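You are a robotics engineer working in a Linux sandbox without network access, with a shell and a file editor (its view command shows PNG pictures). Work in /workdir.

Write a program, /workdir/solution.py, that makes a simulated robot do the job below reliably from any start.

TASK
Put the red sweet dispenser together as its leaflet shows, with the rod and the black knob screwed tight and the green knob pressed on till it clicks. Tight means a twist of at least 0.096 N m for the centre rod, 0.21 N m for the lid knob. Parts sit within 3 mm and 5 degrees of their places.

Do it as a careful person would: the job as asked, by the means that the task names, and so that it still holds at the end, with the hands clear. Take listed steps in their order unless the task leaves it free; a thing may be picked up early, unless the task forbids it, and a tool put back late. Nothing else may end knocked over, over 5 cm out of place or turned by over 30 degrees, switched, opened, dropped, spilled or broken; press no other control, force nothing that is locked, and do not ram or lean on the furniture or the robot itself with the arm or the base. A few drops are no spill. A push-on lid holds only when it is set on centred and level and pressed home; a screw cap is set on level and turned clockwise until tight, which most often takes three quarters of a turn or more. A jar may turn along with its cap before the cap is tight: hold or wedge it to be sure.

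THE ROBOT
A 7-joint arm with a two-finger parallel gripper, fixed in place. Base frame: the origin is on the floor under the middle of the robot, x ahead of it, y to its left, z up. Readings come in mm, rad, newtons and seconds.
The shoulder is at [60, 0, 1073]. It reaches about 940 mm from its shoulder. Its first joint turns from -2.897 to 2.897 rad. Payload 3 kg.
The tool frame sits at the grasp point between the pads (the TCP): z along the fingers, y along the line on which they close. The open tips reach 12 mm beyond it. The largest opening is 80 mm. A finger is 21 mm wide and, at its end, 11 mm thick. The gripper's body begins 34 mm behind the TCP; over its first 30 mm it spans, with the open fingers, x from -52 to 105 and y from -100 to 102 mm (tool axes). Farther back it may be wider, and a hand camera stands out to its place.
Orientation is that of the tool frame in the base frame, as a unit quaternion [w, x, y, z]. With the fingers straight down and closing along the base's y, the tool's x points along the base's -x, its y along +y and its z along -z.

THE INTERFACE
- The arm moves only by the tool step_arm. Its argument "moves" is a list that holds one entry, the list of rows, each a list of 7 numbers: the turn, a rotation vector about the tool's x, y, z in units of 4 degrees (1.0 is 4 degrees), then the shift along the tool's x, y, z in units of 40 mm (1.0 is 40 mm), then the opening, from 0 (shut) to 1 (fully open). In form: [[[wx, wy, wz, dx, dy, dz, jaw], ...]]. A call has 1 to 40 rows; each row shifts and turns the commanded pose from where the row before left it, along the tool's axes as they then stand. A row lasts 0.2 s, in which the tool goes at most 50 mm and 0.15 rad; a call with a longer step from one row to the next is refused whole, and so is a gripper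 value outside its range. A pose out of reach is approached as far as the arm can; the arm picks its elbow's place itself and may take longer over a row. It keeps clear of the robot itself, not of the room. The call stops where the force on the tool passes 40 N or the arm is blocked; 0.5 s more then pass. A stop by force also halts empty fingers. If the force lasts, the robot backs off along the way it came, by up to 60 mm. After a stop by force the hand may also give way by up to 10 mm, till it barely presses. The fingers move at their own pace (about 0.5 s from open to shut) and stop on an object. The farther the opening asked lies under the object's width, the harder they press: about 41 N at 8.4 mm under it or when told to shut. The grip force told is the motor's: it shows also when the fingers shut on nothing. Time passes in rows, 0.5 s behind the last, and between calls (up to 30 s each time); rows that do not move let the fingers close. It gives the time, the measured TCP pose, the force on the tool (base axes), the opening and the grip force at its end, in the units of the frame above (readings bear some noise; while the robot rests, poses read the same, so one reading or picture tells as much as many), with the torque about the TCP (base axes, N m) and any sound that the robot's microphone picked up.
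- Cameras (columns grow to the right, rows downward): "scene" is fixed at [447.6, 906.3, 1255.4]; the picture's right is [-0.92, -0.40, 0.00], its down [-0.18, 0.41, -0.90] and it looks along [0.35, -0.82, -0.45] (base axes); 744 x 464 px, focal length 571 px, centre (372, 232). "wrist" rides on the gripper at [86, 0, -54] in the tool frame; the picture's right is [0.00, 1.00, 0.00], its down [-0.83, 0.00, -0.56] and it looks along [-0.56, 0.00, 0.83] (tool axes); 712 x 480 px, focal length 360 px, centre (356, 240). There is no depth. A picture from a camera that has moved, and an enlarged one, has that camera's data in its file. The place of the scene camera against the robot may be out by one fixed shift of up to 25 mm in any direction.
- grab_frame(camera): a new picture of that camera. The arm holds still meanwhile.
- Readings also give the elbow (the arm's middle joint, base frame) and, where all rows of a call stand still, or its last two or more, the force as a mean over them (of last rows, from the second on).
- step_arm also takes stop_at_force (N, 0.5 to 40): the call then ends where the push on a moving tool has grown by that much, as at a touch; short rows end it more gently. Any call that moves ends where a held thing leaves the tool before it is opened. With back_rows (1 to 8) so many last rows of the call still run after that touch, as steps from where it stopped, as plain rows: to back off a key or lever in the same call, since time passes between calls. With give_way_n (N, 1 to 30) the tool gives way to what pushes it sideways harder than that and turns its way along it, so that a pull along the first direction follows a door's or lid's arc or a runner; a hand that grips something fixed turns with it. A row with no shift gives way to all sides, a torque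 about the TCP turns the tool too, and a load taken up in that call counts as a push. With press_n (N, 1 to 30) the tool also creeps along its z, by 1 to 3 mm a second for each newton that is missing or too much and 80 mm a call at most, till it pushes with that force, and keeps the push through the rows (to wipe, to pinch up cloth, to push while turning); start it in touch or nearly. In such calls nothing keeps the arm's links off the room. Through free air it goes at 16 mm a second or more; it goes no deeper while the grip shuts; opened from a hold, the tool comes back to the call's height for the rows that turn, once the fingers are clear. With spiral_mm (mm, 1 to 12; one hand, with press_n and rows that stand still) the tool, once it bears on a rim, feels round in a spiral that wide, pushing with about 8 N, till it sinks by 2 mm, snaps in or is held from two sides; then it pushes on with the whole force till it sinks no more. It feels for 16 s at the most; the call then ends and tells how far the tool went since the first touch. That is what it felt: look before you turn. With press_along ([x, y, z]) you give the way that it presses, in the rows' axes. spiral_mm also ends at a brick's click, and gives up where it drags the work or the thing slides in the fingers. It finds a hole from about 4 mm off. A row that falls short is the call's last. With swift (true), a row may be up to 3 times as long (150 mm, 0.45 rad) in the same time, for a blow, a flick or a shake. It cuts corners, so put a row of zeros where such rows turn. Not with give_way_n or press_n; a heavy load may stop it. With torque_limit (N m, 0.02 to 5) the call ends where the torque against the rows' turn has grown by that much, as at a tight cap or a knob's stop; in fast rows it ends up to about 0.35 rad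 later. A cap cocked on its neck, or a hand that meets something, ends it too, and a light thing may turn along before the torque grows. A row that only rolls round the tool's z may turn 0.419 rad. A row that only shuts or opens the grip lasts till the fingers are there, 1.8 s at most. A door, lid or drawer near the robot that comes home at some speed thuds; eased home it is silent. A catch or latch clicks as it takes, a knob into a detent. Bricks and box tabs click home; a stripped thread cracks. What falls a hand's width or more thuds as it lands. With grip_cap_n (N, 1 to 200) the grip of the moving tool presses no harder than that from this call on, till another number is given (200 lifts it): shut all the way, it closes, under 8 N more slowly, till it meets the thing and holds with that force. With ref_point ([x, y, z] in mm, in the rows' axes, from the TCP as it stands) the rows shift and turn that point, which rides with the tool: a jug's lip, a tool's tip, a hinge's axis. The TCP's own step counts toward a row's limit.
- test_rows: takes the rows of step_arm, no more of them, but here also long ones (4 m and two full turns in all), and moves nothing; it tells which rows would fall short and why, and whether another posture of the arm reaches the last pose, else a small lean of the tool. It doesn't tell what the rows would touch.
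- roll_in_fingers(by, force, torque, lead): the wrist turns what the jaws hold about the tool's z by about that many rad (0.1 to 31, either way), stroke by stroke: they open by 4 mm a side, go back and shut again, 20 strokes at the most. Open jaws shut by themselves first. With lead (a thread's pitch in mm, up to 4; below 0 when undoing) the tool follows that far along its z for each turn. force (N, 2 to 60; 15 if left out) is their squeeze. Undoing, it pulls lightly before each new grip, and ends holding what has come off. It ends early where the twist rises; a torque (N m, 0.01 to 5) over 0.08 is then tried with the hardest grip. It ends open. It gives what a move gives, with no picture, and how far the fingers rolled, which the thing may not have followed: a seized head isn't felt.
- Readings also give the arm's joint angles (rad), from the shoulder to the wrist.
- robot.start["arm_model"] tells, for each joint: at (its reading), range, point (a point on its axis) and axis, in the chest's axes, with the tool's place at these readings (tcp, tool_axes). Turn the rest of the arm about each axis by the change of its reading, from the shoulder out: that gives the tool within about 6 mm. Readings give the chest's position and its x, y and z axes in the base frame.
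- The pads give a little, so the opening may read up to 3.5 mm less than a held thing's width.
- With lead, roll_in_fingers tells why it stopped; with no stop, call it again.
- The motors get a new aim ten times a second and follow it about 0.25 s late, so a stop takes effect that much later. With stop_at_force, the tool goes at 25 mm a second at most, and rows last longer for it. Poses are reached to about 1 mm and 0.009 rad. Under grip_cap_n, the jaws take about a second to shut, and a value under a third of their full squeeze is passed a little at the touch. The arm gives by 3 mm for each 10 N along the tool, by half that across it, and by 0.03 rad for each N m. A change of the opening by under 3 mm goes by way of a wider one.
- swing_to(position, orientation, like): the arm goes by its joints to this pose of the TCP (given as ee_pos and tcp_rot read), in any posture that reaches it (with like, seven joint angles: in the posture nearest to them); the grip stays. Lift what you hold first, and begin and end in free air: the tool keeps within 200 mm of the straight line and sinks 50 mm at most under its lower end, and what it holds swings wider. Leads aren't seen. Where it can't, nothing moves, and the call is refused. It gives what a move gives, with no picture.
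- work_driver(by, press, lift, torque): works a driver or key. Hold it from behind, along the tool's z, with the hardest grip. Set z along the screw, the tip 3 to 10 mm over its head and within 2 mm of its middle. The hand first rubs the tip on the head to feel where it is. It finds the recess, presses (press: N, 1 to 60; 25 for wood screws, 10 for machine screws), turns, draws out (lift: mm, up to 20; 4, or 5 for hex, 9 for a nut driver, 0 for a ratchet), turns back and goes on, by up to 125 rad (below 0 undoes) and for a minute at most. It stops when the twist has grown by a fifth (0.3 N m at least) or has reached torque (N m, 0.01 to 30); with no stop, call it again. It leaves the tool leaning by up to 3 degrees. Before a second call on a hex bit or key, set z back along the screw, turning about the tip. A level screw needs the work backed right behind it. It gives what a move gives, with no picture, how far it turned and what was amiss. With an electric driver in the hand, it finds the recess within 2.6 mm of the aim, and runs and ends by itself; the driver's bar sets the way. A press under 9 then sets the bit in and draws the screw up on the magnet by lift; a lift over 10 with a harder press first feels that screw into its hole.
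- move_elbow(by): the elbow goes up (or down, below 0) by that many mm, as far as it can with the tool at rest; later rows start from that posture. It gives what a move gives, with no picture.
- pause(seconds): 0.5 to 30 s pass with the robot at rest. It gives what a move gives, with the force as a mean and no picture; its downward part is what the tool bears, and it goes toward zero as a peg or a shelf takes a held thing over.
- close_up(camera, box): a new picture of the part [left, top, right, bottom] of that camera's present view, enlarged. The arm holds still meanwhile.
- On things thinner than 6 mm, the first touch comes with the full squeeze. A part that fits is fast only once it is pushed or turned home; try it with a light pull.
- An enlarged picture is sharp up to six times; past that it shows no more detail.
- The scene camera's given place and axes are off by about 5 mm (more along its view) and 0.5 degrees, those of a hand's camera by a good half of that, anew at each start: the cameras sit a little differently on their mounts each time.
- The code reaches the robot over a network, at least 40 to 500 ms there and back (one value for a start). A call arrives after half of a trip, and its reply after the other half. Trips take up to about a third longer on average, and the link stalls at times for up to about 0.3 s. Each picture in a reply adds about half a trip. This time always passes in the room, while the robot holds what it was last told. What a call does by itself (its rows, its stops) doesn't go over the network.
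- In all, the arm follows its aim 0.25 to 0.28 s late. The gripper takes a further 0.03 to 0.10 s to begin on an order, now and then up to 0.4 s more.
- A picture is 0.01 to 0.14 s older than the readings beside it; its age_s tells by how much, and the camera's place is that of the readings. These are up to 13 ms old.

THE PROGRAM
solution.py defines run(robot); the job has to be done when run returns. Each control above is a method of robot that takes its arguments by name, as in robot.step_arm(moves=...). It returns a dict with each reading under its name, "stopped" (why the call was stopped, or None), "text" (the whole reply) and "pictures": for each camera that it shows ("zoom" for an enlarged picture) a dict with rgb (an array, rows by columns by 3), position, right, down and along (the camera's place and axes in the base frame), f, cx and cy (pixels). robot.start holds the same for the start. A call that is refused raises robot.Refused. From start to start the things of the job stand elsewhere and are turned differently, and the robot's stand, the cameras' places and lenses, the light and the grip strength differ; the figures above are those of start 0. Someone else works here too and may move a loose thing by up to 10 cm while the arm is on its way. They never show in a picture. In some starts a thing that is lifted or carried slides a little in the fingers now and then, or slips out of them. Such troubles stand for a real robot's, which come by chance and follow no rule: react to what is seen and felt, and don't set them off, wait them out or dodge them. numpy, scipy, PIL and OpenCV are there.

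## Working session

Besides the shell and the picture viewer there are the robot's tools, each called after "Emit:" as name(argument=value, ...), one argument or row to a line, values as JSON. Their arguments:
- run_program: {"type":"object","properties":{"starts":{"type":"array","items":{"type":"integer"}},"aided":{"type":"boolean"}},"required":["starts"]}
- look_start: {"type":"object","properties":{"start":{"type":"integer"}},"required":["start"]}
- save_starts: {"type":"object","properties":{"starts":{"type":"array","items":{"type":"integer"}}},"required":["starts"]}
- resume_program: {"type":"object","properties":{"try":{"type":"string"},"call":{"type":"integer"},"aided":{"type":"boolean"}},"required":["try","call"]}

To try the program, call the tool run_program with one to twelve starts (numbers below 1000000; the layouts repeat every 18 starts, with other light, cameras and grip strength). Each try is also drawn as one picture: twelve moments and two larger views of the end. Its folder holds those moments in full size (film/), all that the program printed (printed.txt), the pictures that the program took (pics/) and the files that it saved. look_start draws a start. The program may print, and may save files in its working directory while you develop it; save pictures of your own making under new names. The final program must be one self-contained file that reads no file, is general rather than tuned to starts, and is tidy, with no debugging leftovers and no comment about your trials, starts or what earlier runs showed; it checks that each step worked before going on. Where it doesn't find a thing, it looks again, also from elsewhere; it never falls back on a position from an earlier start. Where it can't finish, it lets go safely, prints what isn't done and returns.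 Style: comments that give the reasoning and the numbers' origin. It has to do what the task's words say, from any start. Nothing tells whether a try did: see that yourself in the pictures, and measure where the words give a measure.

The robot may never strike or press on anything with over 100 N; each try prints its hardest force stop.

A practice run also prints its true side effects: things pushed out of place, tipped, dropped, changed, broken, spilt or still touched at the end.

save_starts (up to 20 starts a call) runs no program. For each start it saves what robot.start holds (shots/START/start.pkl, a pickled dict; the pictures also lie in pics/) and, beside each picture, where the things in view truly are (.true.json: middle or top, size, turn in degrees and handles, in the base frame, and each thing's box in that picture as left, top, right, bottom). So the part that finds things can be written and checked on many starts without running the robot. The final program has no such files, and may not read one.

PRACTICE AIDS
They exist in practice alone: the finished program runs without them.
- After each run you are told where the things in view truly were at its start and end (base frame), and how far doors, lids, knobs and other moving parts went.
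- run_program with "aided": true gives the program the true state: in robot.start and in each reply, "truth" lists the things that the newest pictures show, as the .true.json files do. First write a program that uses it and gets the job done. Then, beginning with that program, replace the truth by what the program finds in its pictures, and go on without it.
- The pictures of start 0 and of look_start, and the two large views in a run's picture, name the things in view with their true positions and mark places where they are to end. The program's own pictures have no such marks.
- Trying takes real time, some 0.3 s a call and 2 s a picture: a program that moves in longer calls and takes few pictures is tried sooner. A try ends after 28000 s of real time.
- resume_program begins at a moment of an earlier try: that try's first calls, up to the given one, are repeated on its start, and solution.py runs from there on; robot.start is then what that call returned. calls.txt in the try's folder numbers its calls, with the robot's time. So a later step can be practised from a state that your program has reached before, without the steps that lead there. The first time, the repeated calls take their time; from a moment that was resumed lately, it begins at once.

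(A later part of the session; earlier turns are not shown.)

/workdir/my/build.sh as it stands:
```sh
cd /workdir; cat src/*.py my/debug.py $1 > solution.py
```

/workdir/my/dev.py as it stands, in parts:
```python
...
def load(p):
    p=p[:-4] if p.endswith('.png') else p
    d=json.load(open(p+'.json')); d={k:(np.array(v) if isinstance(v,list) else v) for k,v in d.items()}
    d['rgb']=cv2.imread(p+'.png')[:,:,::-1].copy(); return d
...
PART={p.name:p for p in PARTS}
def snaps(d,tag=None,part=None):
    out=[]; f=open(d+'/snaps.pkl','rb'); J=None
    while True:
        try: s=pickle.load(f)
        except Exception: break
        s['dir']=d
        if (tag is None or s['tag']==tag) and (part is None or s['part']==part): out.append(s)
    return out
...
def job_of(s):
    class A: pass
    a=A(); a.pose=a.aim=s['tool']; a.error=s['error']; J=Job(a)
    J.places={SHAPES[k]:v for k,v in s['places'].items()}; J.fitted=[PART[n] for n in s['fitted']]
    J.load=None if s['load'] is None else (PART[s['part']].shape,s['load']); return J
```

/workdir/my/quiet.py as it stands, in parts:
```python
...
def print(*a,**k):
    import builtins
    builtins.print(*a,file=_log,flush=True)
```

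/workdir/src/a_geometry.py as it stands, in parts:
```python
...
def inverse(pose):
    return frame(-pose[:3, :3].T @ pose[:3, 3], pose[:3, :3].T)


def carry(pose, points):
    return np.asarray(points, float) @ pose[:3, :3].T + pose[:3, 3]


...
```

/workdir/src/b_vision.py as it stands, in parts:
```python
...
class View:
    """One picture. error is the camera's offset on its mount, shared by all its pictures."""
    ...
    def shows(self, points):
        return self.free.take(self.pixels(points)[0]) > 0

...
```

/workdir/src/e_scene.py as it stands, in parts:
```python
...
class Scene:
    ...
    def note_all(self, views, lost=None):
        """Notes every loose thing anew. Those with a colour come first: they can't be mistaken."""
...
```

```bash
cd /workdir && tail -c +29001 src/f_job.py; cat my/debug.py my/dev.py
```

```text
f.free_hand(part)
                return step(part)
            except Setback as setback:
                LOG("SETBACK", part.name, setback, self.arm.width, show(inverse(self.site) @ self.arm.pose)[:3], self.arm.reply["time"])
                trouble = setback
                with suppress(Setback):
                    self.free_hand(part)
        raise Setback(f"{part.name}: {trouble}")

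    def work(self):
        first = self.find_dispenser()
        self.find_furniture([first])
        self.measure_dispenser()
        views = [first] + self.survey()
        self.find_furniture(views)
        LOG("furniture", show(inverse(self.site) @ self.places[TABLE]), LEAFLET in self.places and show(inverse(self.site) @ self.places[LEAFLET]))
        self.note_all(views)
        for k, part in enumerate(PARTS):
            if part.shape is ROD:       # from here on the dispenser is tall
                for later in filter(self.shut_in, PARTS[k + 1:]):
                    # Should this fail, the part gets another chance in its turn.
                    with suppress(Setback):
                        self.persist(self.fetch_out, later, 3)
            self.persist(self.put_in, part, 10)

    def withdraw(self):
        """Ends with the hand empty and well clear."""
        for part in PARTS:
            if self.load and self.load[0] is part.shape:
                # With no place for it, it is let down onto whatever is below.
                self.arm.follow([shift(z=-300) @ self.arm.aim], 4, stop_at_force=3)
                self.release(part)
        if BASE in self.places:
            with suppress(Setback):
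                self.go(overview(bearing(self.site[:3, 3])))


def run(robot):
    job = Job(Arm(robot))
    try:
        job.work()
        print("The dispenser is put together.")
    except (Setback, robot.Refused) as trouble:
        print(f"Not done: {', '.join(p.name for p in PARTS if p not in job.fitted)} ({trouble}).")
    job.withdraw()


np.set_printoptions(precision=2, suppress=True, linewidth=200, legacy="1.25")
_log = open("log.txt", "w")
def LOG(*a): print(*a, file=_log, flush=True)
def show(T): return np.r_[T[:3, 3], rotvec(T) / DEG]
def EXTRA(r): return [l[:150] for l in r['text'].split('\n') if l.split(':')[0] not in ('time','ee_pos','tcp_rot','force','moment','grip_width','grip_force','joint angles','elbow','chest position','chest axes','mean force','truth','stops so far','elbow') and not l.startswith(('joints allow','stopped'))]
NAMES = {p.shape: p.name for p in PARTS} | {BOARD: "board"}
import pickle as _pickle
_snaps = open("snaps.pkl", "wb")
_truth = {}
_TN = {'gear': 'drive gear', 'wheel': 'portion wheel', 'guard': 'guard plate', 'drum': 'dispenser drum', 'lid': 'dispenser lid', 'cup': 'catch cup', 'rod': 'centre rod', 'black knob': 'lid knob', 'green knob': 'turning knob'}
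_H = {'gear': 20, 'wheel': 26, 'guard': 15, 'drum': 110, 'lid': 24, 'cup': 34, 'rod': 127.5, 'black knob': 20, 'green knob': 24}
_View_init = View.__init__
def _init(self, picture, error, opening=None):
    _View_init(self, picture, error, opening)
    self.key = (np.array(picture["position"]), picture["f"], picture["cx"], opening)
View.__init__ = _init
class _Spy:
    def __init__(self, robot): self._r = robot; self.start = robot.start; self.Refused = robot.Refused; self.n = 0
    def __getattr__(self, name):
        def call(**k):
            r = getattr(self._r, name)(**k); self.n += 1
            if name == "step_arm" and "press_n" in k and not _truth.get("_said"): LOG("keys", list(r)); _truth["_said"] = 1
            if r.get("pictures") and r.get("truth"):
                _s = _truth.get('_said'); _truth.clear(); _truth['_said'] = _s; t = r["truth"]; t = t.get("things", t) if isinstance(t, dict) else t
                _truth.update({x["name"]: x for x in t if isinstance(x, dict) and "name" in x})
            if any(w in r["text"].lower() for w in ("sound", "heard", "thud", "click", "crack")) or (r.get("stopped") and "changed by as much" not in r["stopped"]):
                LOG("    [%d %s]" % (self.n, name), r.get("stopped"), EXTRA(r))
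            return r
        return call
def TRUE(part, pose, axes=np.eye(4)):
    t = _truth.get(_TN[part.name])
    if not t: return "-"
    mid = carry(pose, (-12 * (part.shape is GUARD), 0, _H[part.name] / 2))
    return "true" + str((axes[:3, :3].T @ (np.array(t["centre"]) - mid)).round(1)) + (" tilt %s" % t["tilt"] if t.get("tilt") else "")
def SNAP(job, tag, part, views, pose):
    _pickle.dump(dict(tag=tag, part=part and part.name, views=[v.key for v in views], pose=pose, error=job.arm.error.copy(), tool=job.arm.pose,
        places={NAMES.get(s, "base" if s is BASE else "table" if s is TABLE else "leaflet" if s is LEAFLET else "shelving"): p for s, p in job.places.items()},
        fitted=[p.name for p in job.fitted], load=job.load and job.load[1], truth=dict(_truth), call=job.arm.robot.n), _snaps); _snaps.flush()
_run = run
def run(robot):
    _run(_Spy(robot))
import glob,sys,os,json
for _f in sorted(glob.glob('/workdir/src/*.py')): exec(compile(open(_f).read(),_f,'exec'))
np.set_printoptions(precision=2,suppress=True,linewidth=170)
def load(p):
    p=p[:-4] if p.endswith('.png') else p
    d=json.load(open(p+'.json')); d={k:(np.array(v) if isinstance(v,list) else v) for k,v in d.items()}
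    d['rgb']=cv2.imread(p+'.png')[:,:,::-1].copy(); return d
def overlay(view,things,k=1,hiders=(),mask=True):
    im=cv2.resize(view.image[:,:,::-1],None,fx=k,fy=k,interpolation=cv2.INTER_CUBIC).clip(0,255)
    im=(255*(im/255)**.65).astype(np.uint8)
    if mask:
        cs,_=cv2.findContours(cv2.resize(view.free,None,fx=k,fy=k,interpolation=cv2.INTER_NEAREST),cv2.RETR_LIST,cv2.CHAIN_APPROX_NONE); cv2.drawContours(im,cs,-1,(255,0,255),1)
    for sh,T in things:
        p,n=visible_edges(sh,T,view,hiders,200)
        for q in view.project(carry(T,p)):
            if abs(q).max()<3000: cv2.circle(im,(int(((q[0]+.5)*k-.5)*16),int(((q[1]+.5)*k-.5)*16)),13,(255,255,0),-1,cv2.LINE_AA,4)
    return im
def montage(ims,cols,out='/workdir/my/t1.png',w=620):
    ims=[cv2.resize(i,(w,int(w*480/712)),interpolation=cv2.INTER_AREA) for i in ims]
    while len(ims)%cols: ims.append(ims[0]*0)
    cv2.imwrite(out,np.vstack([np.hstack(ims[i:i+cols]) for i in range(0,len(ims),cols)]))
def show(T): return np.r_[T[:3,3],rotvec(T)/DEG]
def resid(shape_edges,base_shape,T,views,w=0.8,hiders=()):
    """per-curve radial / vertical correction"""
    for e in shape_edges:
        sh=Shape(edges=[e],tubes=base_shape.tubes,boxes=base_shape.boxes,opaque=base_shape.opaque); A=[];b=[];W=[];N=0
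        for v in views:
            p,t=sh.edges(carry(inverse(T),v.eye),9999)
            if not len(p): continue
            s=v.shows(carry(T,p))
            for o,oT in hiders: s&=~o.hides(carry(inverse(oT)@T,p),carry(inverse(oT),v.eye))
            p,t=p[s],t[s]
            if len(p)<3: continue
            n=v.normals(carry(T,p),t@T[:3,:3].T); at=v.project(carry(T,p)); sc=v.scale(T[:3,3])
            m,wt=nearest_edges(v,at,n,max(1.5,w*sc)); out=np.cross(t,UP)
            A.append(np.array([((v.project(carry(T,p+d))-at)*n).sum(1) for d in (out,UP,np.array([1,0,0]),np.array([0,1,0]))]).T/sc); b.append(m/sc); W.append(wt); N+=len(p)
        if not A: continue
        A,b,W=np.vstack(A),np.concatenate(b),np.concatenate(W); x=np.zeros(4)
        for i in range(10):
            ww=W/(1+((b-A@x)/.2)**2)**2; x=np.linalg.solve((A.T*ww)@A+.3*np.eye(4),(A.T*ww)@b)
        print('  curve',e[0][0],'dr,dz,dx,dy',x,'mad %.2f'%np.median(abs(b-A@x)),'w %.2f'%W.mean(),N)
_B={0:(694,81,-90),2:(363,477,-45),9:(544,81,-90),14:(644,31,-90)}
_P={0:(838,-143,-83),1:(699,-182,-77),2:(620,339,-46),3:(437,-602,-134),4:(742,157,-48),5:(551,454,-53),6:(605,397,-42),7:(634,397,-44),8:(552,294,-45),9:(633,-155,-90),10:(633,351,-54),11:(610,377,-20),12:(591,423,-41),13:(620,357,-55),14:(738,-230,-85),15:(503,419,-59),16:(537,500,-45),17:(317,-466,-125)}
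def truth(i):
    t={}
    for f in glob.glob(f'/workdir/shots/{i}/pics/*.true.json'):
        for x in json.load(open(f))['things']: t[x['name']]=x
    b=_B.get(i) or (*t['dispenser base']['centre'][:2],t['dispenser base']['yaw'])
    out={'site':shift(b[0],b[1],740)@turn(z=(b[2]+90)*DEG)@shift(39.5,23.5),'peg board':shift(*_P[i][:2],740)@turn(z=_P[i][2]*DEG)}
    for n,x in t.items():
        if n not in('dispenser base','peg board'):
            T=shift(*x['centre'][:2],x['foot_top_z'][0])@turn(z=(x['yaw']+90)*DEG)
            out[n]=T@shift(12) if n=='guard plate' else T
    return out
def stage1(i,err):
    d='/workdir/runs/%s_start%d/'%('010' if i<9 else '011',i)
    F=sorted(glob.glob(d+'pics/*_wrist.png'))[1:]
    return [View(load(f),err,80) for f in F]
def resid2(curves,solid,items,w=0.8,dof=(1,1,0,0)):
    """items: (pose, view, hiders); per-curve correction over all of them"""
    for e in curves:
        sh=Shape(edges=[e],tubes=solid.tubes,boxes=solid.boxes,opaque=solid.opaque); A=[];b=[];W=[]
        for T,v,hiders in items:
            p,t=sh.edges(carry(inverse(T),v.eye),9999)
            if not len(p): continue
            s=v.shows(carry(T,p))
            for o,oT in hiders: s&=~o.hides(carry(inverse(oT)@T,p),carry(inverse(oT),v.eye))
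            p,t=p[s],t[s]
            if len(p)<3: continue
            n=v.normals(carry(T,p),t@T[:3,:3].T); at=v.project(carry(T,p)); sc=v.scale(T[:3,3])
            m,wt=nearest_edges(v,at,n,max(1.5,w*sc)); out=np.cross(t,UP)
            A.append(np.array([((v.project(carry(T,p+d))-at)*n).sum(1) for d in (out,UP,np.array([1,0,0]),np.array([0,1,0]))]).T/sc*dof); b.append(m/sc); W.append(wt)
        if not A: continue
        A,b,W=np.vstack(A),np.concatenate(b),np.concatenate(W); x=np.zeros(4)
        for i in range(10):
            ww=W/(1+((b-A@x)/.25)**2)**2; x=np.linalg.solve((A.T*ww)@A+.3*np.eye(4),(A.T*ww)@b)
        print('  curve',e[0][0],'dr,dz,dx,dy',x,'mad %.2f'%np.median(abs(b-A@x)),'w %.2f'%W.mean(),len(W))
LOG=print
NAMES = {p.shape: p.name for p in PARTS} | {BOARD: "board"}
TNAMES={'drive gear':GEAR,'portion wheel':WHEEL,'guard plate':GUARD,'dispenser drum':DRUM,'dispenser lid':LID,'catch cup':CUP,'centre rod':ROD,'lid knob':BLACK_KNOB,'turning knob':GREEN_KNOB,'peg board':BOARD}
np.set_printoptions(legacy='1.25')
import pickle
SNAP=lambda *a:None; TRUE=lambda *a:''
SHAPES={v:k for k,v in NAMES.items()}|{'base':BASE,'table':TABLE,'leaflet':LEAFLET,'shelving':SHELVING}
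PART={p.name:p for p in PARTS}
def snaps(d,tag=None,part=None):
    out=[]; f=open(d+'/snaps.pkl','rb'); J=None
    while True:
        try: s=pickle.load(f)
        except Exception: break
        s['dir']=d
        if (tag is None or s['tag']==tag) and (part is None or s['part']==part): out.append(s)
    return out
_J={}
def views_of(s):
    d=s['dir']
    if d not in _J: _J[d]=[(f[:-5],json.load(open(f))) for f in sorted(glob.glob(d+'/pics/*.json')) if 'true' not in f and 'scene' not in f]
    out=[]
    for pos,f,cx,op in s['views']:
        n=min(_J[d],key=lambda j:length(np.array(j[1]['position'])-pos)+abs(j[1]['f']-f)+abs(j[1]['cx']-cx))[0]
        v=View(load(n),s['error'].copy() if not out else out[0].error,op); v.name=n; out.append(v)
    return out
def job_of(s):
    class A: pass
    a=A(); a.pose=a.aim=s['tool']; a.error=s['error']; J=Job(a)
    J.places={SHAPES[k]:v for k,v in s['places'].items()}; J.fitted=[PART[n] for n in s['fitted']]
    J.load=None if s['load'] is None else (PART[s['part']].shape,s['load']); return J
```

```bash
cd /workdir && cat my/t40.py my/t45.py my/t39.py my/t34.py; cat my/x_look.py | head -60; ls runs
```

```text
exec(open('my/t34.py').read().split("if __name__")[0])
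def survey_of(d):
    s=snaps(d,'calibrated')[0]; J=job_of(s)
    calls=[l.split() for l in open(d+'/calls.txt')]
    F=sorted(glob.glob(d+'/pics/*_wrist.png'))[1:]
    nv=len(s['views'])
    # first, then calibration views, then survey views up to the long pause
    grabs=[(int(c[0]),float(c[1])) for c in calls if c[3]=='grab_frame']
    idx=[k for k,(n,t) in enumerate(grabs) if n>s['call']]
    out=[]
    for k in idx[:6]:
        if out and grabs[k][1]-grabs[k-1][1]>20: break
        out.append(k)
    err=s['error'].copy()
    V=[View(load(F[k]),err,80) for k in [idx[0]-nv-1]+out]
    return J,V
if __name__=='__main__':
  ims=[]
  for i in (4,12,2,0):
    d='runs/019_start%d'%i
    J,V=survey_of(d); t=truth(i)
    print(i,len(V),{n:show(inverse(t['site'])@T)[:3].round().tolist() for n,T in t.items() if n in('centre rod','peg board')})
    if 'centre rod' not in t: continue
    T=t['centre rod']; row=[]
    for v in V:
        q=v.project(carry(T,ROD.middle))
        if 0<q[0]<712 and 0<q[1]<480:
            im=overlay(v,[],1,mask=False); im=cv2.copyMakeBorder(im,100,100,100,100,cv2.BORDER_CONSTANT)
            x,y=(q+100).astype(int); row.append(cv2.resize(im[y-80:y+80,x-80:x+80],None,fx=2,fy=2,interpolation=cv2.INTER_CUBIC))
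    while len(row)<5: row.append(np.zeros((320,320,3),np.uint8))
    ims.append(np.hstack(row[:5]))
  cv2.imwrite('my/t1.png',np.vstack(ims))
exec(open('my/t40.py').read().split("if __name__=='__main__':\n  ims")[0])
for d in sys.argv[1:]:
    i=int(d.split('start')[1]); t=truth(i)
    try: J,V=survey_of(d)
    except Exception as e: print(d,e); continue
    W=world(i); J.places={k:v for k,v in W.places.items() if k not in (ROD,DRUM,CUP)}; J.places[BASE]=snaps(d,'calibrated')[0]['places']['base']
    t0=time.time(); F=J.candidates(ROD,V); T=t['centre rod']; H=J.hiders(ROD)
    def desc(s,p): return '%.2f/%.2f/%.2f'%(s,match(ROD,p,V,slack=1.2,hiders=H,least=1)[0],match(ROD,p,V,slack=1.2,hiders=H,least=1.6)[0])
    tr=[(s,p) for s,p in F if apart(p,T)<8]; fa=[(s,p) for s,p in F if apart(p,T)>=8]
    print(d[5:],len(V),'true',desc(*tr[0]) if tr else None,'false',[(desc(s,p),show(inverse(J.site)@p)[:2].round().tolist(),int(length(p[:3,3]-SHOULDER))) for s,p in fa[:2]],round(time.time()-t0))
src=open('my/t34.py').read().split("if __name__")[0]; exec(src)
LOG=print
for i,n,k in ((6,'green knob',3),(6,'black knob',6),(14,'black knob',3),(1,'black knob',6),(0,'black knob',3),(11,'black knob',3)):
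    J=world(i); J.fitted=PARTS[:k]
    for q in J.fitted: J.places.pop(q.shape,None)
    p=PART[n]; pose=J.places[p.shape]; t=time.time(); print(i,n); J.choose_grip(p,pose,J.best_parking)
    for rep in range(2):
        try: tool,op=J.cramped_grip(p,pose); J.missed.append(shift(z=1000)); print('   ',round(op),route(J.arm.aim,raised(tool,HOVER),hand_points(80),J.things()) is not None,round(J.best_parking(p,inverse(pose)@tool)[0],2),round(time.time()-t))
        except Setback as e: print(e)
exec(open('my/dev.py').read())
import time
LOG=lambda *a: None
class A: pass
def world(i):
    t=truth(i); a=A(); a.width=80; a.jaw=1; J=Job(a); site=t['site']
    J.places={BASE:site,TABLE:site@shift(86,-18),SHELVING:site@shift(86,-18),LEAFLET:site@pickle.load(open("my/leaflets.pkl","rb"))[i]}
    for n,sh in TNAMES.items():
        if n in t: J.places[sh]=t[n]
    a.aim=a.pose=overview(bearing(site[:3,3])); return J
if __name__=='__main__':
  for i in map(int,sys.argv[1].split(',')):
    J=world(i); out=[]; t0=time.time()
    for k,p in enumerate(PARTS):
        if p.shape is ROD: out.append('shut:%s'%[q.name for q in PARTS[k+1:] if J.shut_in(q)])
        if p.shape in J.places:
            pose=J.places[p.shape]; c,tool=J.choose_grip(p,pose,J.best_seating)
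            if tool is None:
                c,tool=J.choose_grip(p,pose,J.best_parking); out.append('%s PARK %.1f'%(p.name[:3],c))
            else:
                g=inverse(pose)@tool; c2,seat,st=J.best_seating(p,g)
                w=route(J.arm.aim,raised(tool,HOVER),hand_points(80),J.things())
                J.load=(p.shape,inverse(g)); del J.places[p.shape]; J.arm.width=p.width; J.arm.jaw=0
                hv=shift(*(-6 if p.shape is CUP else 0)*J.site[:3,0]+(p.entry-p.seat[2,3]+10)*UP)@seat@g
                w2=route(shift(z=40)@tool,hv,J.bulk(),J.things()); J.load=None; J.arm.width=80; J.arm.jaw=1; J.arm.aim=raised(seat@g,HOVER)
                out.append('%s %.1f/%d%s%s%s'%(p.name[:3],c,round(polar(tool)[4]/DEG),' y%d r%.0f'%(polar(hv)[3]/DEG,clearance([seat@g],hand_points(p.width+8)[:len(HAND)],J.things())[0]) if k>6 else '',' NOWAY1'*(w is None),' NOWAY2'*(w2 is None)))
            J.places.pop(p.shape,None)
        else: out.append(p.name[:3]+' ?')
        J.fitted.append(p)
    print(i,'; '.join(out),round(time.time()-t0))
def run(robot):
    arm=Arm(robot); J=Job(arm); site=shift(583.3,104.8,740)
    J.places={BASE:site,TABLE:site@shift(86,-20),SHELVING:site@shift(86,-20)}; J.fitted=[p for p in PARTS if p.shape not in (DRUM,LID)]
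    arm.look(); arm.grip(0)
    for yaw,ys in ((0,(-85,-50,50,85)),(180,(-85,-50,50,85))):
        for y in ys:
            out=[]
            J.go(site@shift(-15-75,y,243-32)@hand(yaw*DEG))
            for h in (32,42,52,62,75,90,105):
                p=site@shift(-15-54,y,243-h)@hand(yaw*DEG)
                arm.follow([p],5,rest=1)
                ok=arm.follow([shift(40,0,0)@p],1.0,stop_at_force=2)
                q=inverse(site)@arm.pose
                out.append(round(-q[0,3]-15,1))
                arm.follow([p],5)
            print("yaw",yaw,"tool y",y if yaw else -y,out)
            arm.follow([site@shift(-15-75,y,243-32)@hand(yaw*DEG)],20)
002_start0
003_start1
004_start1
005_start1
006_start1
007_start1
008_start1
009_start1
010_start0
010_start1
010_start2
010_start3
010_start4
010_start5
010_start6
010_start7
010_start8
011_start10
011_start11
011_start12
011_start13
011_start14
011_start15
011_start16
011_start17
011_start9
012_start1
013_start1
013_start14
013_start15
013_start2
013_start3
013_start4
013_start8
013_start9
014_start8
015_start8
015_start9
016_start8
017_start0
017_start1
017_start14
017_start15
017_start16
017_start17
017_start2
017_start3
017_start4
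017_start5
017_start8
017_start9
018_start16
019_start0
019_start1
019_start11
019_start12
019_start14
019_start15
019_start16
019_start2
019_start4
019_start6
019_start8
019_start9
020_start14
021_start14
022_start9
023_start9
```

```bash
cd /workdir && export OMP_NUM_THREADS=1 OPENBLAS_NUM_THREADS=1 && sh my/build.sh && python3 -c "import solution" && rm -f log.txt snaps.pkl; python3 -m pyflakes solution.py 2>&1 | head; (timeout 500 python3 -u my/t39.py > my/o1.txt 2>&1 &) ; for i in 11 6 8; do echo == $i; grep -n "SETBACK" runs/019_start$i/log.txt | head -5; grep -c . runs/019_start$i/calls.txt; done; sed -n 1,12p runs/019_start11/calls.txt
```

```text
python3.13: No module named pyflakes
== 11
76:SETBACK rod the held thing left the tool; the commanded pose is now the measured one 0.0 [-101.45 -143.85  247.34] 335.3
81:SETBACK rod there is no free way 79.7 [-246.85 -184.46  241.48] 342.7
99:SETBACK rod there is no free way 79.7 [-196.29 -443.81  245.68] 450.4
109:SETBACK rod the fingers didn't shut on it 0.0 [  16.84 -406.75   82.18] 505.8
115:SETBACK rod it isn't where it was 80.0 [  10.01 -379.19  121.1 ] 552.7
302
== 6
33:SETBACK wheel it isn't where it was 79.7 [-143.69  274.99   76.84] 149.5
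82:SETBACK rod there is no free way 79.3 [ 100.44 -327.03  253.67] 322.4
136:SETBACK rod it doesn't get tight 0.1 [  1.7    0.73 191.05] 505.4
145:SETBACK rod no grip suits it 79.6 [-107.78  -60.23  241.29] 526.5
151:SETBACK rod no grip suits it 79.6 [-81.35 -25.81 241.45] 550.9
321
== 8
146:SETBACK cup the held thing left the tool; the commanded pose is now the measured one 0.0 [-114.98   -1.13  221.28] 713.6
152:SETBACK cup it isn't where it was 80.0 [-117.31    7.45   71.92] 731.5
158:SETBACK cup no grip suits it 80.0 [-153.42  -18.3   179.8 ] 737.8
164:SETBACK cup it isn't where it was 80.0 [-117.84   -6.12   71.39] 777.7
172:SETBACK cup the fingers didn't shut on it 69.4 [-114.24   -5.94   20.68] 824.3
346
1 2.2 s swing_to
2 2.4 s grab_frame
3 6.3 s swing_to
4 7.8 s swing_to
5 8.0 s grab_frame
6 10.2 s swing_to
7 12.4 s swing_to
8 12.6 s grab_frame
9 15.7 s swing_to
10 15.9 s grab_frame
11 19.0 s swing_to
12 19.2 s grab_frame
```

```bash
cd /workdir && cat my/t42.py; for i in 11 6 8; do echo == $i; grep -n -A14 "SETBACK" runs/019_start$i/log.txt | cut -c1-220 | head -40; done
```

```text
exec(open('my/dev.py').read())
def truth_in(f,name):
    try: t=json.load(open(f[:-4]+'.true.json'))
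    except Exception: return None
    for x in t['things']:
        if x['name']==name: return x
rows=[]
for d,name,tn in (('runs/019_start11','rod','centre rod'),('runs/019_start6','rod','centre rod'),('runs/019_start8','cup','catch cup')):
    S=snaps(d,'inspect',name); T=[s['truth'][tn] for s in S if tn in s['truth'] and s['truth'][tn].get('tilt',0)>60]
    if not T: print(d,'none',[s['truth'].get(tn) for s in S][-3:]); continue
    print(d,T[-1]); c=np.array(T[-1]['centre']); err=S[-1]['error']
    F=sorted(glob.glob(d+'/pics/*_wrist.png')); row=[]
    for f in F[::-1]:
        v=View(load(f),err,80); q=v.project(c)
        if v.shows(c[None])[0] and len(row)<6:
            im=overlay(v,[],1,mask=False); im=cv2.copyMakeBorder(im,100,100,100,100,cv2.BORDER_CONSTANT)
            x,y=(q+100).astype(int); row.append(cv2.resize(im[y-90:y+90,x-90:x+90],(270,270),interpolation=cv2.INTER_CUBIC))
    while len(row)<6: row.append(np.zeros((270,270,3),np.uint8))
    rows.append(np.hstack(row))
cv2.imwrite('my/t1.png',np.vstack(rows))
== 11
76:SETBACK rod the held thing left the tool; the commanded pose is now the measured one 0.0 [-101.45 -143.85  247.34] 335.3
77-  free [-280.47 -216.31   -2.99   -0.25    0.35  -44.96]
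78-  free [-297.77 -218.37  146.1   -68.07 -164.5    -1.56]
79-inspect rod 0.1 0.45 [-297.77 -218.37  146.1   -68.07 -164.5    -1.56]
80-grip rod best_parking 0.66 [  29.13  251.35  806.63   41.66   20.57 -177.73]
81:SETBACK rod there is no free way 79.7 [-246.85 -184.46  241.48] 342.7
82-  free [-259.05 -284.39    0.4    -0.18    0.02  -44.96]
83-  free [-241.37 -341.68   30.19  -44.34   28.93  106.01]
84-inspect rod 0.15 0.41 [-241.37 -341.68   30.19  -44.34   28.93  106.01]
85-  free [-276.02 -386.8     1.59   -0.58   -0.69  -44.96]
86-  free [-271.45 -451.18   81.23  -71.61   82.73   58.1 ]
87-inspect rod 0.06 0.41 [-271.45 -451.18   81.23  -71.61   82.73   58.1 ]
88-  noted board [(0.93, [114.0, -269.0, 0.0]), (0.68, [107.0, -255.0, 0.0])]
89-  noted lid [(0.94, [65.0, 153.0, 0.0]), (0.94, [65.0, 153.0, 0.0])]
90-  noted green knob [(0.94, [119.0, -136.0, 0.0]), (0.94, [119.0, -136.0, 0.0])]
91-  noted black knob [(0.91, [-110.0, 178.0, 0.0]), (0.91, [-110.0, 178.0, 0.0])]
92-  noted rod [(0.65, [-222.0, -294.0, 0.0]), (0.41, [-37.0, -48.0, 0.0])]
93-  noted drum [(0.8, [42.0, 305.0, 0.0]), (0.42, [58.0, 162.0, 0.0])]
94-  noted cup [(0.86, [-147.0, -380.0, 0.0]), (0.61, [-137.0, -362.0, 0.0])]
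95-  free [-193.23 -452.85   -0.78    0.6     0.07  -44.96]
--
99:SETBACK rod there is no free way 79.7 [-196.29 -443.81  245.68] 450.4
100-  free [-153.05 -460.03   -0.21    0.28    0.14  -44.96]
101-  free [-181.08 -462.84  112.81    0.    138.28   -0.11]
102-inspect rod 0.21 0.41 [-181.08 -462.84  112.81    0.    138.28   -0.11]
103-  free [   4.77 -420.49    0.69    0.26   -1.16  -44.96]
104-  free [ -64.58 -414.54   83.7     0.31   90.43   -0.31]
105-inspect rod 0.08 0.61 [ -64.58 -414.54   83.7     0.31   90.43   -0.31]
106-grip rod best_parking 1.44 [ 19.32 618.44 822.96  -1.47  38.15 -39.48]
107-last look 0.67 [1.35 7.84 0.  ] true[-204.3   63.5  -72.7] tilt 90
108-gripped 0.0 18.9 [ 0.01  0.14 -0.03] [ 0.    0.22 -0.91 -0.04  0.05 -0.02]
109:SETBACK rod the fingers didn't shut on it 0.0 [  16.84 -406.75   82.18] 505.8
110-  free [ -69.92 -411.75   81.95   -0.09   89.65    0.09]
111-  free [ -71.05 -411.57   82.25   -0.14   89.6     0.14]
112-inspect rod 0.64 0.59 [ -69.92 -411.75   81.95   -0.09   89.65    0.09]
113-grip rod best_parking 1.96 [ 19.37 611.47 822.31 185.4  -22.19  43.96]
114-last look 0.24 [-0.08 -1.07  0.  ] true[-207.2   68.4  -73.3] tilt 90
115:SETBACK rod it isn't where it was 80.0 [  10.01 -379.19  121.1 ] 552.7
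116-  free [-149.82 -402.61    0.23   -0.45   -0.11  -44.96]
117-  free [-192.57 -432.48  108.32  -51.67  124.53   22.58]
== 6
33:SETBACK wheel it isn't where it was 79.7 [-143.69  274.99   76.84] 149.5
34-  free [-93.98 294.47   0.61  -0.09   0.07 -45.12]
35-inspect wheel 0.07 0.95 [-93.84 294.93   0.     0.     0.   -45.12]
36-grip wheel best_seating 0.61 [ 89.73 698.9  768.49 -39.73 -10.     0.  ]
37-last look 0.95 [0.45 0.08 0.  ] true[-0.8  0.   0.2]
38-gripped 34.7 29.0 [-0.32  0.01  0.07] [-0.72 -0.65 -0.68  0.09  0.04  0.  ]
39-  in hand 0.86 0.86 [ 0. -0. -0. -0. -0.  0.] true[ 1.   0.  -0.7] 
40-  in hand 0.90 0.90 [-0. -0.  0. -0.  0.  0.] true[ 0.1 -0.1 -0.5] 
41-  site 0.89 0.91 [-0.25  0.03 -0.02]
42-  centred [ -0.32   0.83 113.91]
43-  centred [ -0.33  -0.58 113.61]
44-  centred [  0.67   0.4  112.01]
45-  lowered [ 0.66 -1.43 93.91] [ 0.4 -0.2 -0.4] True
46-  press 8 {} [ 0.52 -1.39 89.11] [-1.44 -0.68  5.99] [-0.09, -0.24, -0.06] None []
47-  press 8 {} [ 0.58 -1.43 89.11] [-1.24 -1.97  7.34] [-0.13, -0.21, -0.09] None []
--
82:SETBACK rod there is no free way 79.3 [ 100.44 -327.03  253.67] 322.4
83-  free [  77.4  -359.28   11.44    0.27    0.71  -45.12]
84-inspect rod 0.91 0.88 [  77.93 -359.74   12.      0.      0.    -45.12]
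85-grip rod best_seating 0.52 [ 31.36 689.16 848.84  28.64  -0.     0.  ]
86-last look 0.84 [0.85 0.28 0.  ] true[-0.3  0.   0.4]
87-gripped 17.0 29.4 [-0.11 -0.05  0.37] [-0.41 -0.96  0.64  0.2   0.11 -0.26]
88-  in hand 0.75 0.90 [  0.9  -0.5 -16.4  -0.8  -1.   -0. ] true[ 0.8  0.7 16.1] tilt 1 SLID
89-  in hand 0.37 0.76 [-8.4 -0.5  2.8  0.3 -2.3  0. ] true[ 2.  0. 13.] tilt 12 SLID
90-  site 0.91 0.90 [-0.04  0.36  0.37]
91-  in hand 0.55 0.71 [-0.9 -0.4 -9.1 -0.1 -2.9  0. ] true[ 2.4  0.2 22.6] tilt 12 SLID
92-  site 0.91 0.91 [ 0.11  0.35 -0.07]
93-  in hand 0.53 0.66 [-4.5 -0.3  2.6 -0.4 -0.9 -0. ] true[ 4.4  0.7 18.5] tilt 15 SLID
94-  site 0.93 0.92 [0.22 0.25 0.22]
95-  in hand 0.48 0.61 [-10.4  -1.   12.3  -1.   -2.3  -0.1] true[13.8  2.1  6.1] tilt 17 SLID
96-  site 0.90 0.89 [-0.17  0.46  0.53]
--
136:SETBACK rod it doesn't get tight 0.1 [  1.7    0.73 191.05] 505.4
137-  free [-12.94 -66.75   0.36  -0.21  -0.65 -45.12]
138-  free [   9.81 -105.83   54.31  -69.77   47.41   93.97]
139-inspect rod 0.24 0.4 [-13.08 -66.95   0.     0.     0.   -45.12]
140-  free [-77.67 -28.53   0.01   0.29  -0.22 -45.12]
141-  free [-95.19 -40.58 126.4  -68.71 137.98  16.49]
142-inspect rod 0.35 0.53 [-95.19 -40.58 126.4  -68.71 137.98  16.49]
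143-grip rod best_parking inf False
== 8
146:SETBACK cup the held thing left the tool; the commanded pose is now the measured one 0.0 [-114.98   -1.13  221.28] 713.6
147-  free [-123.82    0.53   -0.39   -0.24   -0.71  -45.13]
148-  free [-116.28    5.71   -8.02   -0.95   -1.01  -45.13]
149-inspect cup 0.97 0.81 [-116.28    5.71   -8.02   -0.95   -1.01  -45.13]
150-grip cup best_seating 1.88 [ 58.76 437.09 762.81   1.73 -20.21  -1.42]
151-last look 0.48 [ 1.25 -6.14  0.  ] true[ 157.7 -142.4   17.1] tilt 85
152:SETBACK cup it isn't where it was 80.0 [-117.31    7.45   71.92] 731.5
153-  free [-122.79   -9.51   -0.37   -0.18    0.33  -45.13]
154-  free [-124.24   -7.22   26.71  -27.42  146.2    11.91]
155-inspect cup 0.58 0.83 [-124.24   -7.22   26.71  -27.42  146.2    11.91]
156-grip cup best_parking inf False
157-cramped cup -50.8 [143.41 -45.     0.33  -2.46  -9.     6.87] [ 58.53 439.55 738.08  82.69 -67.06 135.03]
158:SETBACK cup no grip suits it 80.0 [-153.42  -18.3   179.8 ] 737.8
159-  free [-124.61   -9.6    27.29  -27.25  147.29   10.27]
160-  free [-117.24   -5.3    -9.43    0.57   -0.8   -45.13]
161-inspect cup 0.9 0.92 [-117.24   -5.3    -9.43    0.57   -0.8   -45.13]
162-grip cup best_seating 2.9 [ 57.28 433.33 761.4  -27.45 -20.84   0.48]
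163-last look 0.59 [-6.15  0.52  0.  ] true[ 157.8 -140.3   18.5] tilt 85
164:SETBACK cup it isn't where it was 80.0 [-117.84   -6.12   71.39] 777.7
165-  free [-117.96   -3.02  -10.34    0.83   -1.02  -45.13]
166-  free [-108.14    0.81  -16.29   17.13    3.56 -164.17]
167-inspect cup 0.85 0.89 [-108.14    0.81  -16.29   17.13    3.56 -164.17]
168-grip cup best_parking inf False
169-cramped cup 4.9 [169.03  -4.95  -1.75   1.31  -6.     8.18] [ 56.88 436.82 759.8   -7.78  -6.69   4.92]
170-last look hidden
171-gripped 69.4 27.9 [-4.1   0.55  1.36] [ 0.32  1.8  -0.7  -0.13  0.08  0.23]
172:SETBACK cup the fingers didn't shut on it 69.4 [-114.24   -5.94   20.68] 824.3
173-  free [-127.47   20.52   -0.63   -0.43   -0.12  -45.13]
174-  free [-123.28   14.48   21.37  -25.67  134.58    8.36]
175-inspect cup 0.37 0.7 [-123.28   14.48   21.37  -25.67  134.58    8.36]
176-grip cup best_parking inf False
177-cramped cup -51.3 [120.31 -44.53   1.6    1.15  -9.     3.69] [ 60.88 451.28 738.22 114.38 -47.97 114.12]
178:SETBACK cup no grip suits it 79.8 [-174.33  -34.32  166.2 ] 838.3
179-  free [-120.43   13.87   20.79  -25.58  136.82    6.74]
180-  free [-119.06   16.82   16.06   26.14  134.62   -8.8 ]
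181-inspect cup 0.92 0.82 [-119.06   16.82   16.06   26.14  134.62   -8.8 ]
182-grip cup best_parking inf False
183-cramped cup -50.7 [46.13 31.39 12.95  2.02 -4.98  2.59] [ 58.52 452.58 735.48  61.87  50.56 114.12]
184:SETBACK cup no grip suits it 79.8 [-180.9    43.37  158.33] 869.6
185-  free [-118.92   19.13   15.76   25.83  135.05   -7.74]
```

```bash
cd /workdir && export OMP_NUM_THREADS=1 OPENBLAS_NUM_THREADS=1 && cat my/o1.txt; for i in 11 6 8; do echo == $i; grep -E "grab_frame|close_up" runs/019_start$i/calls.txt | awk '{printf "%s:%s:%s ", $1,$2,substr($4,1,1)} END {print ""}'; ls runs/019_start$i/pics/*.png | wc -l; done; ls runs/019_start11/pics | head -12
```

```text
6 green knob
grip green knob best_parking inf False
== 11
2:2.4:g 5:8.0:g 8:12.6:g 10:15.9:g 12:19.2:g 15:23.5:g 19:37.0:g 21:39.7:g 24:43.3:g 27:47.5:g 30:52.5:g 33:59.4:g 37:95.2:g 39:100.2:c 42:107.1:c 46:113.9:c 51:123.6:c 60:142.3:g 63:146.9:g 66:151.2:c 69:157.2:c 73:164.0:c 78:174.8:c 87:192.6:g 89:196.9:g 91:202.2:c 94:209.1:c 98:216.0:c 103:226.4:c 112:242.0:g 114:247.7:g 117:252.0:c 119:258.2:c 123:264.8:c 125:268.9:c 130:277.3:c 141:298.6:g 143:303.0:c 150:314.4:c 154:321.0:c 163:339.0:g 166:342.9:c 168:359.4:g 171:363.2:c 173:370.5:g 175:373.3:c 181:391.9:g 184:397.0:g 186:399.7:g 189:403.9:g 191:406.8:g 194:410.1:g 200:447.6:g 202:450.6:c 204:471.3:g 207:475.5:c 209:480.4:g 212:484.8:c 219:499.3:c 232:520.8:g 234:525.1:c 242:552.9:c 248:567.5:g 250:570.6:c 256:589.0:c 267:607.9:g 269:610.7:c 271:629.2:g 274:634.6:c 276:640.4:g 279:644.5:c 286:664.9:g 288:667.7:g 290:670.0:g 293:674.3:g 296:677.8:g 299:683.7:g 
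79
== 6
3:3.3:g 6:8.4:g 9:12.2:g 11:15.1:g 13:17.9:g 16:21.6:g 20:33.4:g 25:40.8:g 29:46.8:g 32:49.7:g 35:55.6:g 39:61.1:g 42:93.4:g 45:97.3:c 48:103.2:c 52:108.9:c 58:120.0:c 68:137.3:g 71:142.0:g 73:145.8:c 75:149.6:c 77:151.9:g 79:155.4:c 82:162.3:c 86:167.9:c 91:176.6:c 103:201.3:g 105:205.0:g 107:209.9:c 110:218.0:c 114:224.2:c 119:232.0:c 128:246.4:g 130:251.5:g 132:254.8:c 135:279.1:c 139:284.8:c 141:288.4:c 146:296.9:c 155:311.3:g 162:322.4:c 164:341.0:g 171:351.1:c 176:372.6:c 180:378.7:c 188:405.7:c 190:408.2:c 192:410.6:c 194:413.2:c 196:415.6:c 198:417.8:c 208:438.6:c 210:441.6:g 213:448.4:g 217:462.1:c 219:464.3:c 241:511.9:g 244:515.8:c 246:522.2:g 248:526.6:c 250:547.1:g 253:550.9:c 256:571.0:g 258:575.1:c 260:580.8:g 263:584.3:c 266:595.7:g 269:601.4:g 273:608.3:g 276:612.3:g 279:618.0:g 284:624.6:g 288:660.5:g 290:666.2:c 292:672.6:g 294:675.7:c 297:688.6:g 303:698.1:g 309:707.3:g 313:712.2:g 315:715.1:g 318:719.9:g 
84
== 8
3:4.1:g 6:8.6:g 9:12.4:g 11:15.3:g 13:18.2:g 16:21.9:g 20:33.9:g 23:37.9:g 25:40.0:g 29:46.4:g 32:50.4:g 36:56.1:g 39:88.2:g 42:92.2:c 44:97.8:c 48:104.0:c 53:113.0:c 62:130.4:g 65:134.6:g 68:138.5:c 71:143.5:c 75:149.2:c 80:157.9:c 89:174.3:g 91:178.5:g 93:183.3:c 96:193.2:c 100:199.4:c 106:211.7:c 115:225.7:g 118:231.0:g 121:235.5:c 124:239.7:c 128:245.8:c 134:258.5:c 150:403.6:g 153:408.4:g 155:413.2:c 157:418.4:c 161:424.1:c 169:440.6:c 178:454.8:g 181:459.1:g 184:464.1:c 188:471.1:c 192:477.3:c 198:486.9:c 207:501.3:g 210:504.9:g 212:508.1:c 214:511.0:c 218:516.6:c 225:530.5:c 240:623.8:g 245:630.1:g 248:633.9:c 251:641.0:c 255:647.1:c 260:662.3:c 269:675.8:g 272:681.7:g 275:686.3:c 277:694.3:c 281:700.5:c 288:716.3:g 290:720.8:c 292:731.5:c 294:734.3:g 296:737.9:c 298:764.3:g 300:767.7:c 302:777.8:c 304:780.6:g 308:787.8:c 310:818.4:c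 318:831.3:g 322:838.4:c 324:866.4:g 326:869.7:c 328:894.8:g 330:899.7:c 338:938.6:c 
84
000_scene.json
000_scene.png
000_wrist.json
000_wrist.png
002_wrist.json
002_wrist.png
006_wrist.json
006_wrist.png
010_wrist.json
010_wrist.png
012_wrist.json
012_wrist.png
```

```bash
cd /workdir && export OMP_NUM_THREADS=1 OPENBLAS_NUM_THREADS=1 && cat > my/t46.py <<'EOF'
exec(open('my/t34.py').read().split("if __name__")[0])
LOG=print
def grabs(d,calls):
    C=[l.split() for l in open(d+'/calls.txt')]
    G=[int(c[0]) for c in C if c[3]=='grab_frame']
    F=sorted(glob.glob(d+'/pics/*_wrist.png'))[1:]
    return [F[G.index(c)] for c in calls]
if __name__=='__main__':
  for d,name,calls,c in (('runs/019_start11','rod',(181,184,186,189,191,194),(422,262,749)),('runs/019_start11','rod',(286,288,290,293,296,299),(422,262,749)),('runs/019_start6','rod',(266,269,273,276,279,284),(186,690,749)),('runs/019_start6','rod',(297,303,309,313,315,318),(186,690,749))):
    s=[s for s in snaps(d,'inspect',name) if s['call']<calls[0]][-1]; J=job_of(s); err=s['error'].copy()
    V=[View(load(f),err,80) for f in grabs(d,calls)]
    print(d,'true at',carry(inverse(J.site),np.array(c,float)).round(), [int(v.shows(np.array([c],float))[0]) for v in V])
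    t=time.time(); J.note_all(V,lost=PART[name].shape)
    p=J.places.get(PART[name].shape); print('  ->',p is not None and carry(p,PART[name].shape.middle).round(),round(time.time()-t))
EOF
timeout 560 python3 -u my/t46.py; cat my/o1.txt
```

```text
runs/019_start11 true at [-100. -218.    9.] [1, 1, 1, 0, 0, 0]
  likeliest board [(0.94, [114.0, -269.0, 0.0], 0), (0.69, [107.0, -255.0, 0.0], 0), (0.59, [125.0, -292.0, 0.0], 0)]
  likeliest lid [(0.94, [65.0, 153.0, 0.0], 0), (0.94, [65.0, 153.0, 0.0], 0), (0.24, [53.0, 166.0, 0.0], 0)]
  likeliest green knob [(0.94, [119.0, -136.0, 0.0], 0), (0.94, [119.0, -136.0, 0.0], 0), (0.7, [122.0, -139.0, 0.0], 0)]
  likeliest black knob [(0.91, [-110.0, 178.0, 0.0], 0), (0.91, [-110.0, 178.0, 0.0], 0), (0.91, [-110.0, 178.0, 0.0], 0)]
  likeliest drum [(0.8, [42.0, 305.0, 0.0], 0), (0.56, [38.0, 309.0, 0.0], 0), (0.41, [58.0, 162.0, 0.0], 0)]
  likeliest cup [(0.61, [-137.0, -362.0, 0.0], 0), (0.59, [-141.0, -371.0, 0.0], 0), (0.5, [61.0, 152.0, 0.0], 0)]
  likeliest rod [(0.64, [-103.0, -154.0, 9.0], 90), (0.64, [-98.0, -153.0, 9.0], 90), (0.53, [386.0, -184.0, 9.0], 90)]
  -> [422. 263. 749.] 144
runs/019_start11 true at [-100. -218.    9.] [1, 1, 1, 1, 1, 0]
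  likeliest board [(0.93, [114.0, -268.0, 0.0], 0), (0.72, [107.0, -255.0, 0.0], 0), (0.61, [125.0, -292.0, 0.0], 0)]
  likeliest lid [(0.96, [65.0, 154.0, 0.0], 0), (0.96, [65.0, 154.0, 0.0], 0), (0.28, [52.0, 164.0, 0.0], 0)]
  likeliest green knob [(0.96, [119.0, -136.0, 0.0], 0), (0.96, [119.0, -136.0, 0.0], 0), (0.73, [122.0, -140.0, 0.0], 0)]
  likeliest black knob [(0.9, [-110.0, 179.0, 0.0], 0), (0.9, [-110.0, 179.0, 0.0], 0), (0.9, [-110.0, 179.0, 0.0], 0)]
  likeliest drum [(0.85, [42.0, 305.0, 0.0], 0), (0.45, [57.0, 162.0, 0.0], 0), (0.45, [55.0, 159.0, 0.0], 0)]
  likeliest cup [(0.87, [-148.0, -381.0, 0.0], 0), (0.66, [63.0, 156.0, 0.0], 0), (0.65, [62.0, 156.0, 0.0], 0)]
  likeliest rod [(0.69, [-99.0, -153.0, 9.0], 90), (0.68, [-103.0, -154.0, 9.0], 90), (0.47, [379.0, -245.0, 9.0], 90)]
  -> [423. 265. 749.] 100
runs/019_start6 true at [-14. 202.   9.] [1, 0, 1, 0, 1, 1]
  likeliest board [(0.91, [74.0, -301.0, 0.0], 0), (0.75, [73.0, -290.0, 0.0], 0), (0.68, [73.0, -279.0, 0.0], 0)]
  likeliest lid [(0.91, [61.0, 147.0, 0.0], 0), (0.91, [61.0, 147.0, 0.0], 0), (0.31, [49.0, 160.0, 0.0], 0)]
  likeliest green knob [(0.95, [-85.0, -190.0, 0.0], 0), (0.94, [-85.0, -190.0, 0.0], 0), (0.94, [-85.0, -190.0, 0.0], 0)]
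  likeliest black knob [(0.83, [130.0, -378.0, 0.0], 0), (0.83, [130.0, -378.0, 0.0], 0), (0.52, [123.0, -365.0, 12.0], 0)]
  likeliest drum [(0.78, [27.0, 302.0, 0.0], 0), (0.78, [27.0, 302.0, 0.0], 0), (0.29, [72.0, 140.0, 0.0], 0)]
  likeliest cup [(0.82, [-99.0, -320.0, 0.0], 0), (0.79, [-101.0, -321.0, 0.0], 0), (0.48, [53.0, 145.0, 0.0], 0)]
  likeliest rod [(0.62, [-24.0, 263.0, 9.0], 90), (0.51, [-6.0, 166.0, 9.0], 90), (0.45, [-5.0, 135.0, 9.0], 90)]
  -> [187. 690. 749.] 125
runs/019_start6 true at [-14. 202.   9.] [1, 0, 1, 1, 0, 1]
  likeliest board [(0.93, [74.0, -302.0, 0.0], 0), (0.75, [73.0, -288.0, 0.0], 0), (0.69, [73.0, -278.0, 0.0], 0)]
  likeliest lid [(0.92, [61.0, 146.0, 0.0], 0), (0.92, [60.0, 146.0, 0.0], 0), (0.31, [48.0, 160.0, 0.0], 0)]
  likeliest green knob [(0.95, [-85.0, -191.0, 0.0], 0), (0.95, [-85.0, -191.0, 0.0], 0), (0.95, [-85.0, -191.0, 0.0], 0)]
  likeliest black knob [(0.87, [131.0, -378.0, 0.0], 0), (0.86, [131.0, -378.0, 0.0], 0), (0.61, [123.0, -371.0, 12.0], 0)]
  likeliest drum [(0.81, [27.0, 301.0, 0.0], 0), (0.81, [27.0, 301.0, 0.0], 0), (0.32, [49.0, 142.0, 0.0], 0)]
  likeliest cup [(0.86, [-100.0, -320.0, 0.0], 0), (0.57, [55.0, 148.0, 0.0], 0), (0.57, [56.0, 148.0, 0.0], 0)]
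  likeliest rod [(0.57, [-23.0, 263.0, 9.0], 90), (0.53, [-6.0, 165.0, 9.0], 90), (0.43, [-0.0, 114.0, 9.0], 90)]
  -> [187. 689. 749.] 129
6 green knob
grip green knob best_parking inf False
cramped green knob 2.9 [ 39.63 -33.14 -11.87  -1.56 -17.93   5.48] [ 61.86 718.58 766.35 -41.23  33.14  11.87]
    82 True 0.12 24
cramped green knob 3.2 [-79.32   7.65 -12.06  -4.78 -10.98   5.42] [ 63.77 732.76 763.72 197.9   -7.65  12.06]
    68 True 0.02 41
6 black knob
grip black knob best_parking 4.65 [ 30.98 744.13 759.06 135.02  45.     0.  ]
cramped black knob 8.0 [160.81 -45.    -2.04  -0.81  11.89   3.52] [ 30.27 736.49 762.58 136.54  45.     2.04]
    62 True 0.02 16
cramped black knob 8.3 [164.01 -44.23  -3.27   0.49   9.39   4.1 ] [ 30.45 737.64 763.16 139.55  44.23   3.27]
    58 True 0.05 30
14 black knob
grip black knob best_parking inf False
cramped black knob 3.5 [-154.8    -7.78    9.88    3.     16.34    4.72] [  7.05 746.5  761.04 -24.85   7.78  -9.88]
    74 True 0.01 18
cramped black knob 0.3 [-156.72  -13.52    1.25   -2.96   16.88    3.93] [  7.27 741.88 761.06 -26.99  13.52  -1.25]
    72 True 0.0 37
1 black knob
grip black knob best_parking 1.78 [-27.06 725.41 759.06  93.06  40.     0.  ]
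cramped black knob 8.1 [41.45 24.89  3.92  1.81  0.96  4.42] [-27.08 727.44 762.77 -35.47 -24.89  -3.92]
    41 True 0.31 16
cramped black knob 8.8 [-192.46  -44.06    0.47   -0.06   -2.84    3.46] [-27.06 728.24 762.52  90.6   44.06  -0.47]
    44 True 0.01 29
0 black knob
grip black knob best_parking 1.1 [  1.01 793.12 757.33 149.99  15.     0.  ]
cramped black knob 8.2 [-143.67  -10.99    0.39    0.16    3.68    1.91] [  0.8  790.95 758.7  146.53  10.99  -0.39]
    45 True 0.01 17
cramped black knob 8.4 [-138.94  -14.01    0.08   -0.03    1.17    1.51] [  0.94 792.58 758.71 151.13  14.01  -0.08]
    40 True 0.02 35
11 black knob
grip black knob best_parking 1.72 [ 51.89 654.55 757.33   1.11  15.     0.  ]
cramped black knob 7.6 [ 81.58 -12.98  -2.71   2.43   0.88   3.17] [ 51.97 656.94 760.23   2.6   12.98   2.71]
    41 True 0.0 19
cramped black knob 8.3 [ 80.97 -13.66  -0.65   2.85  -0.26   6.55] [ 51.87 657.41 763.7    2.09  13.66   0.65]
    39 True 0.0 34
```

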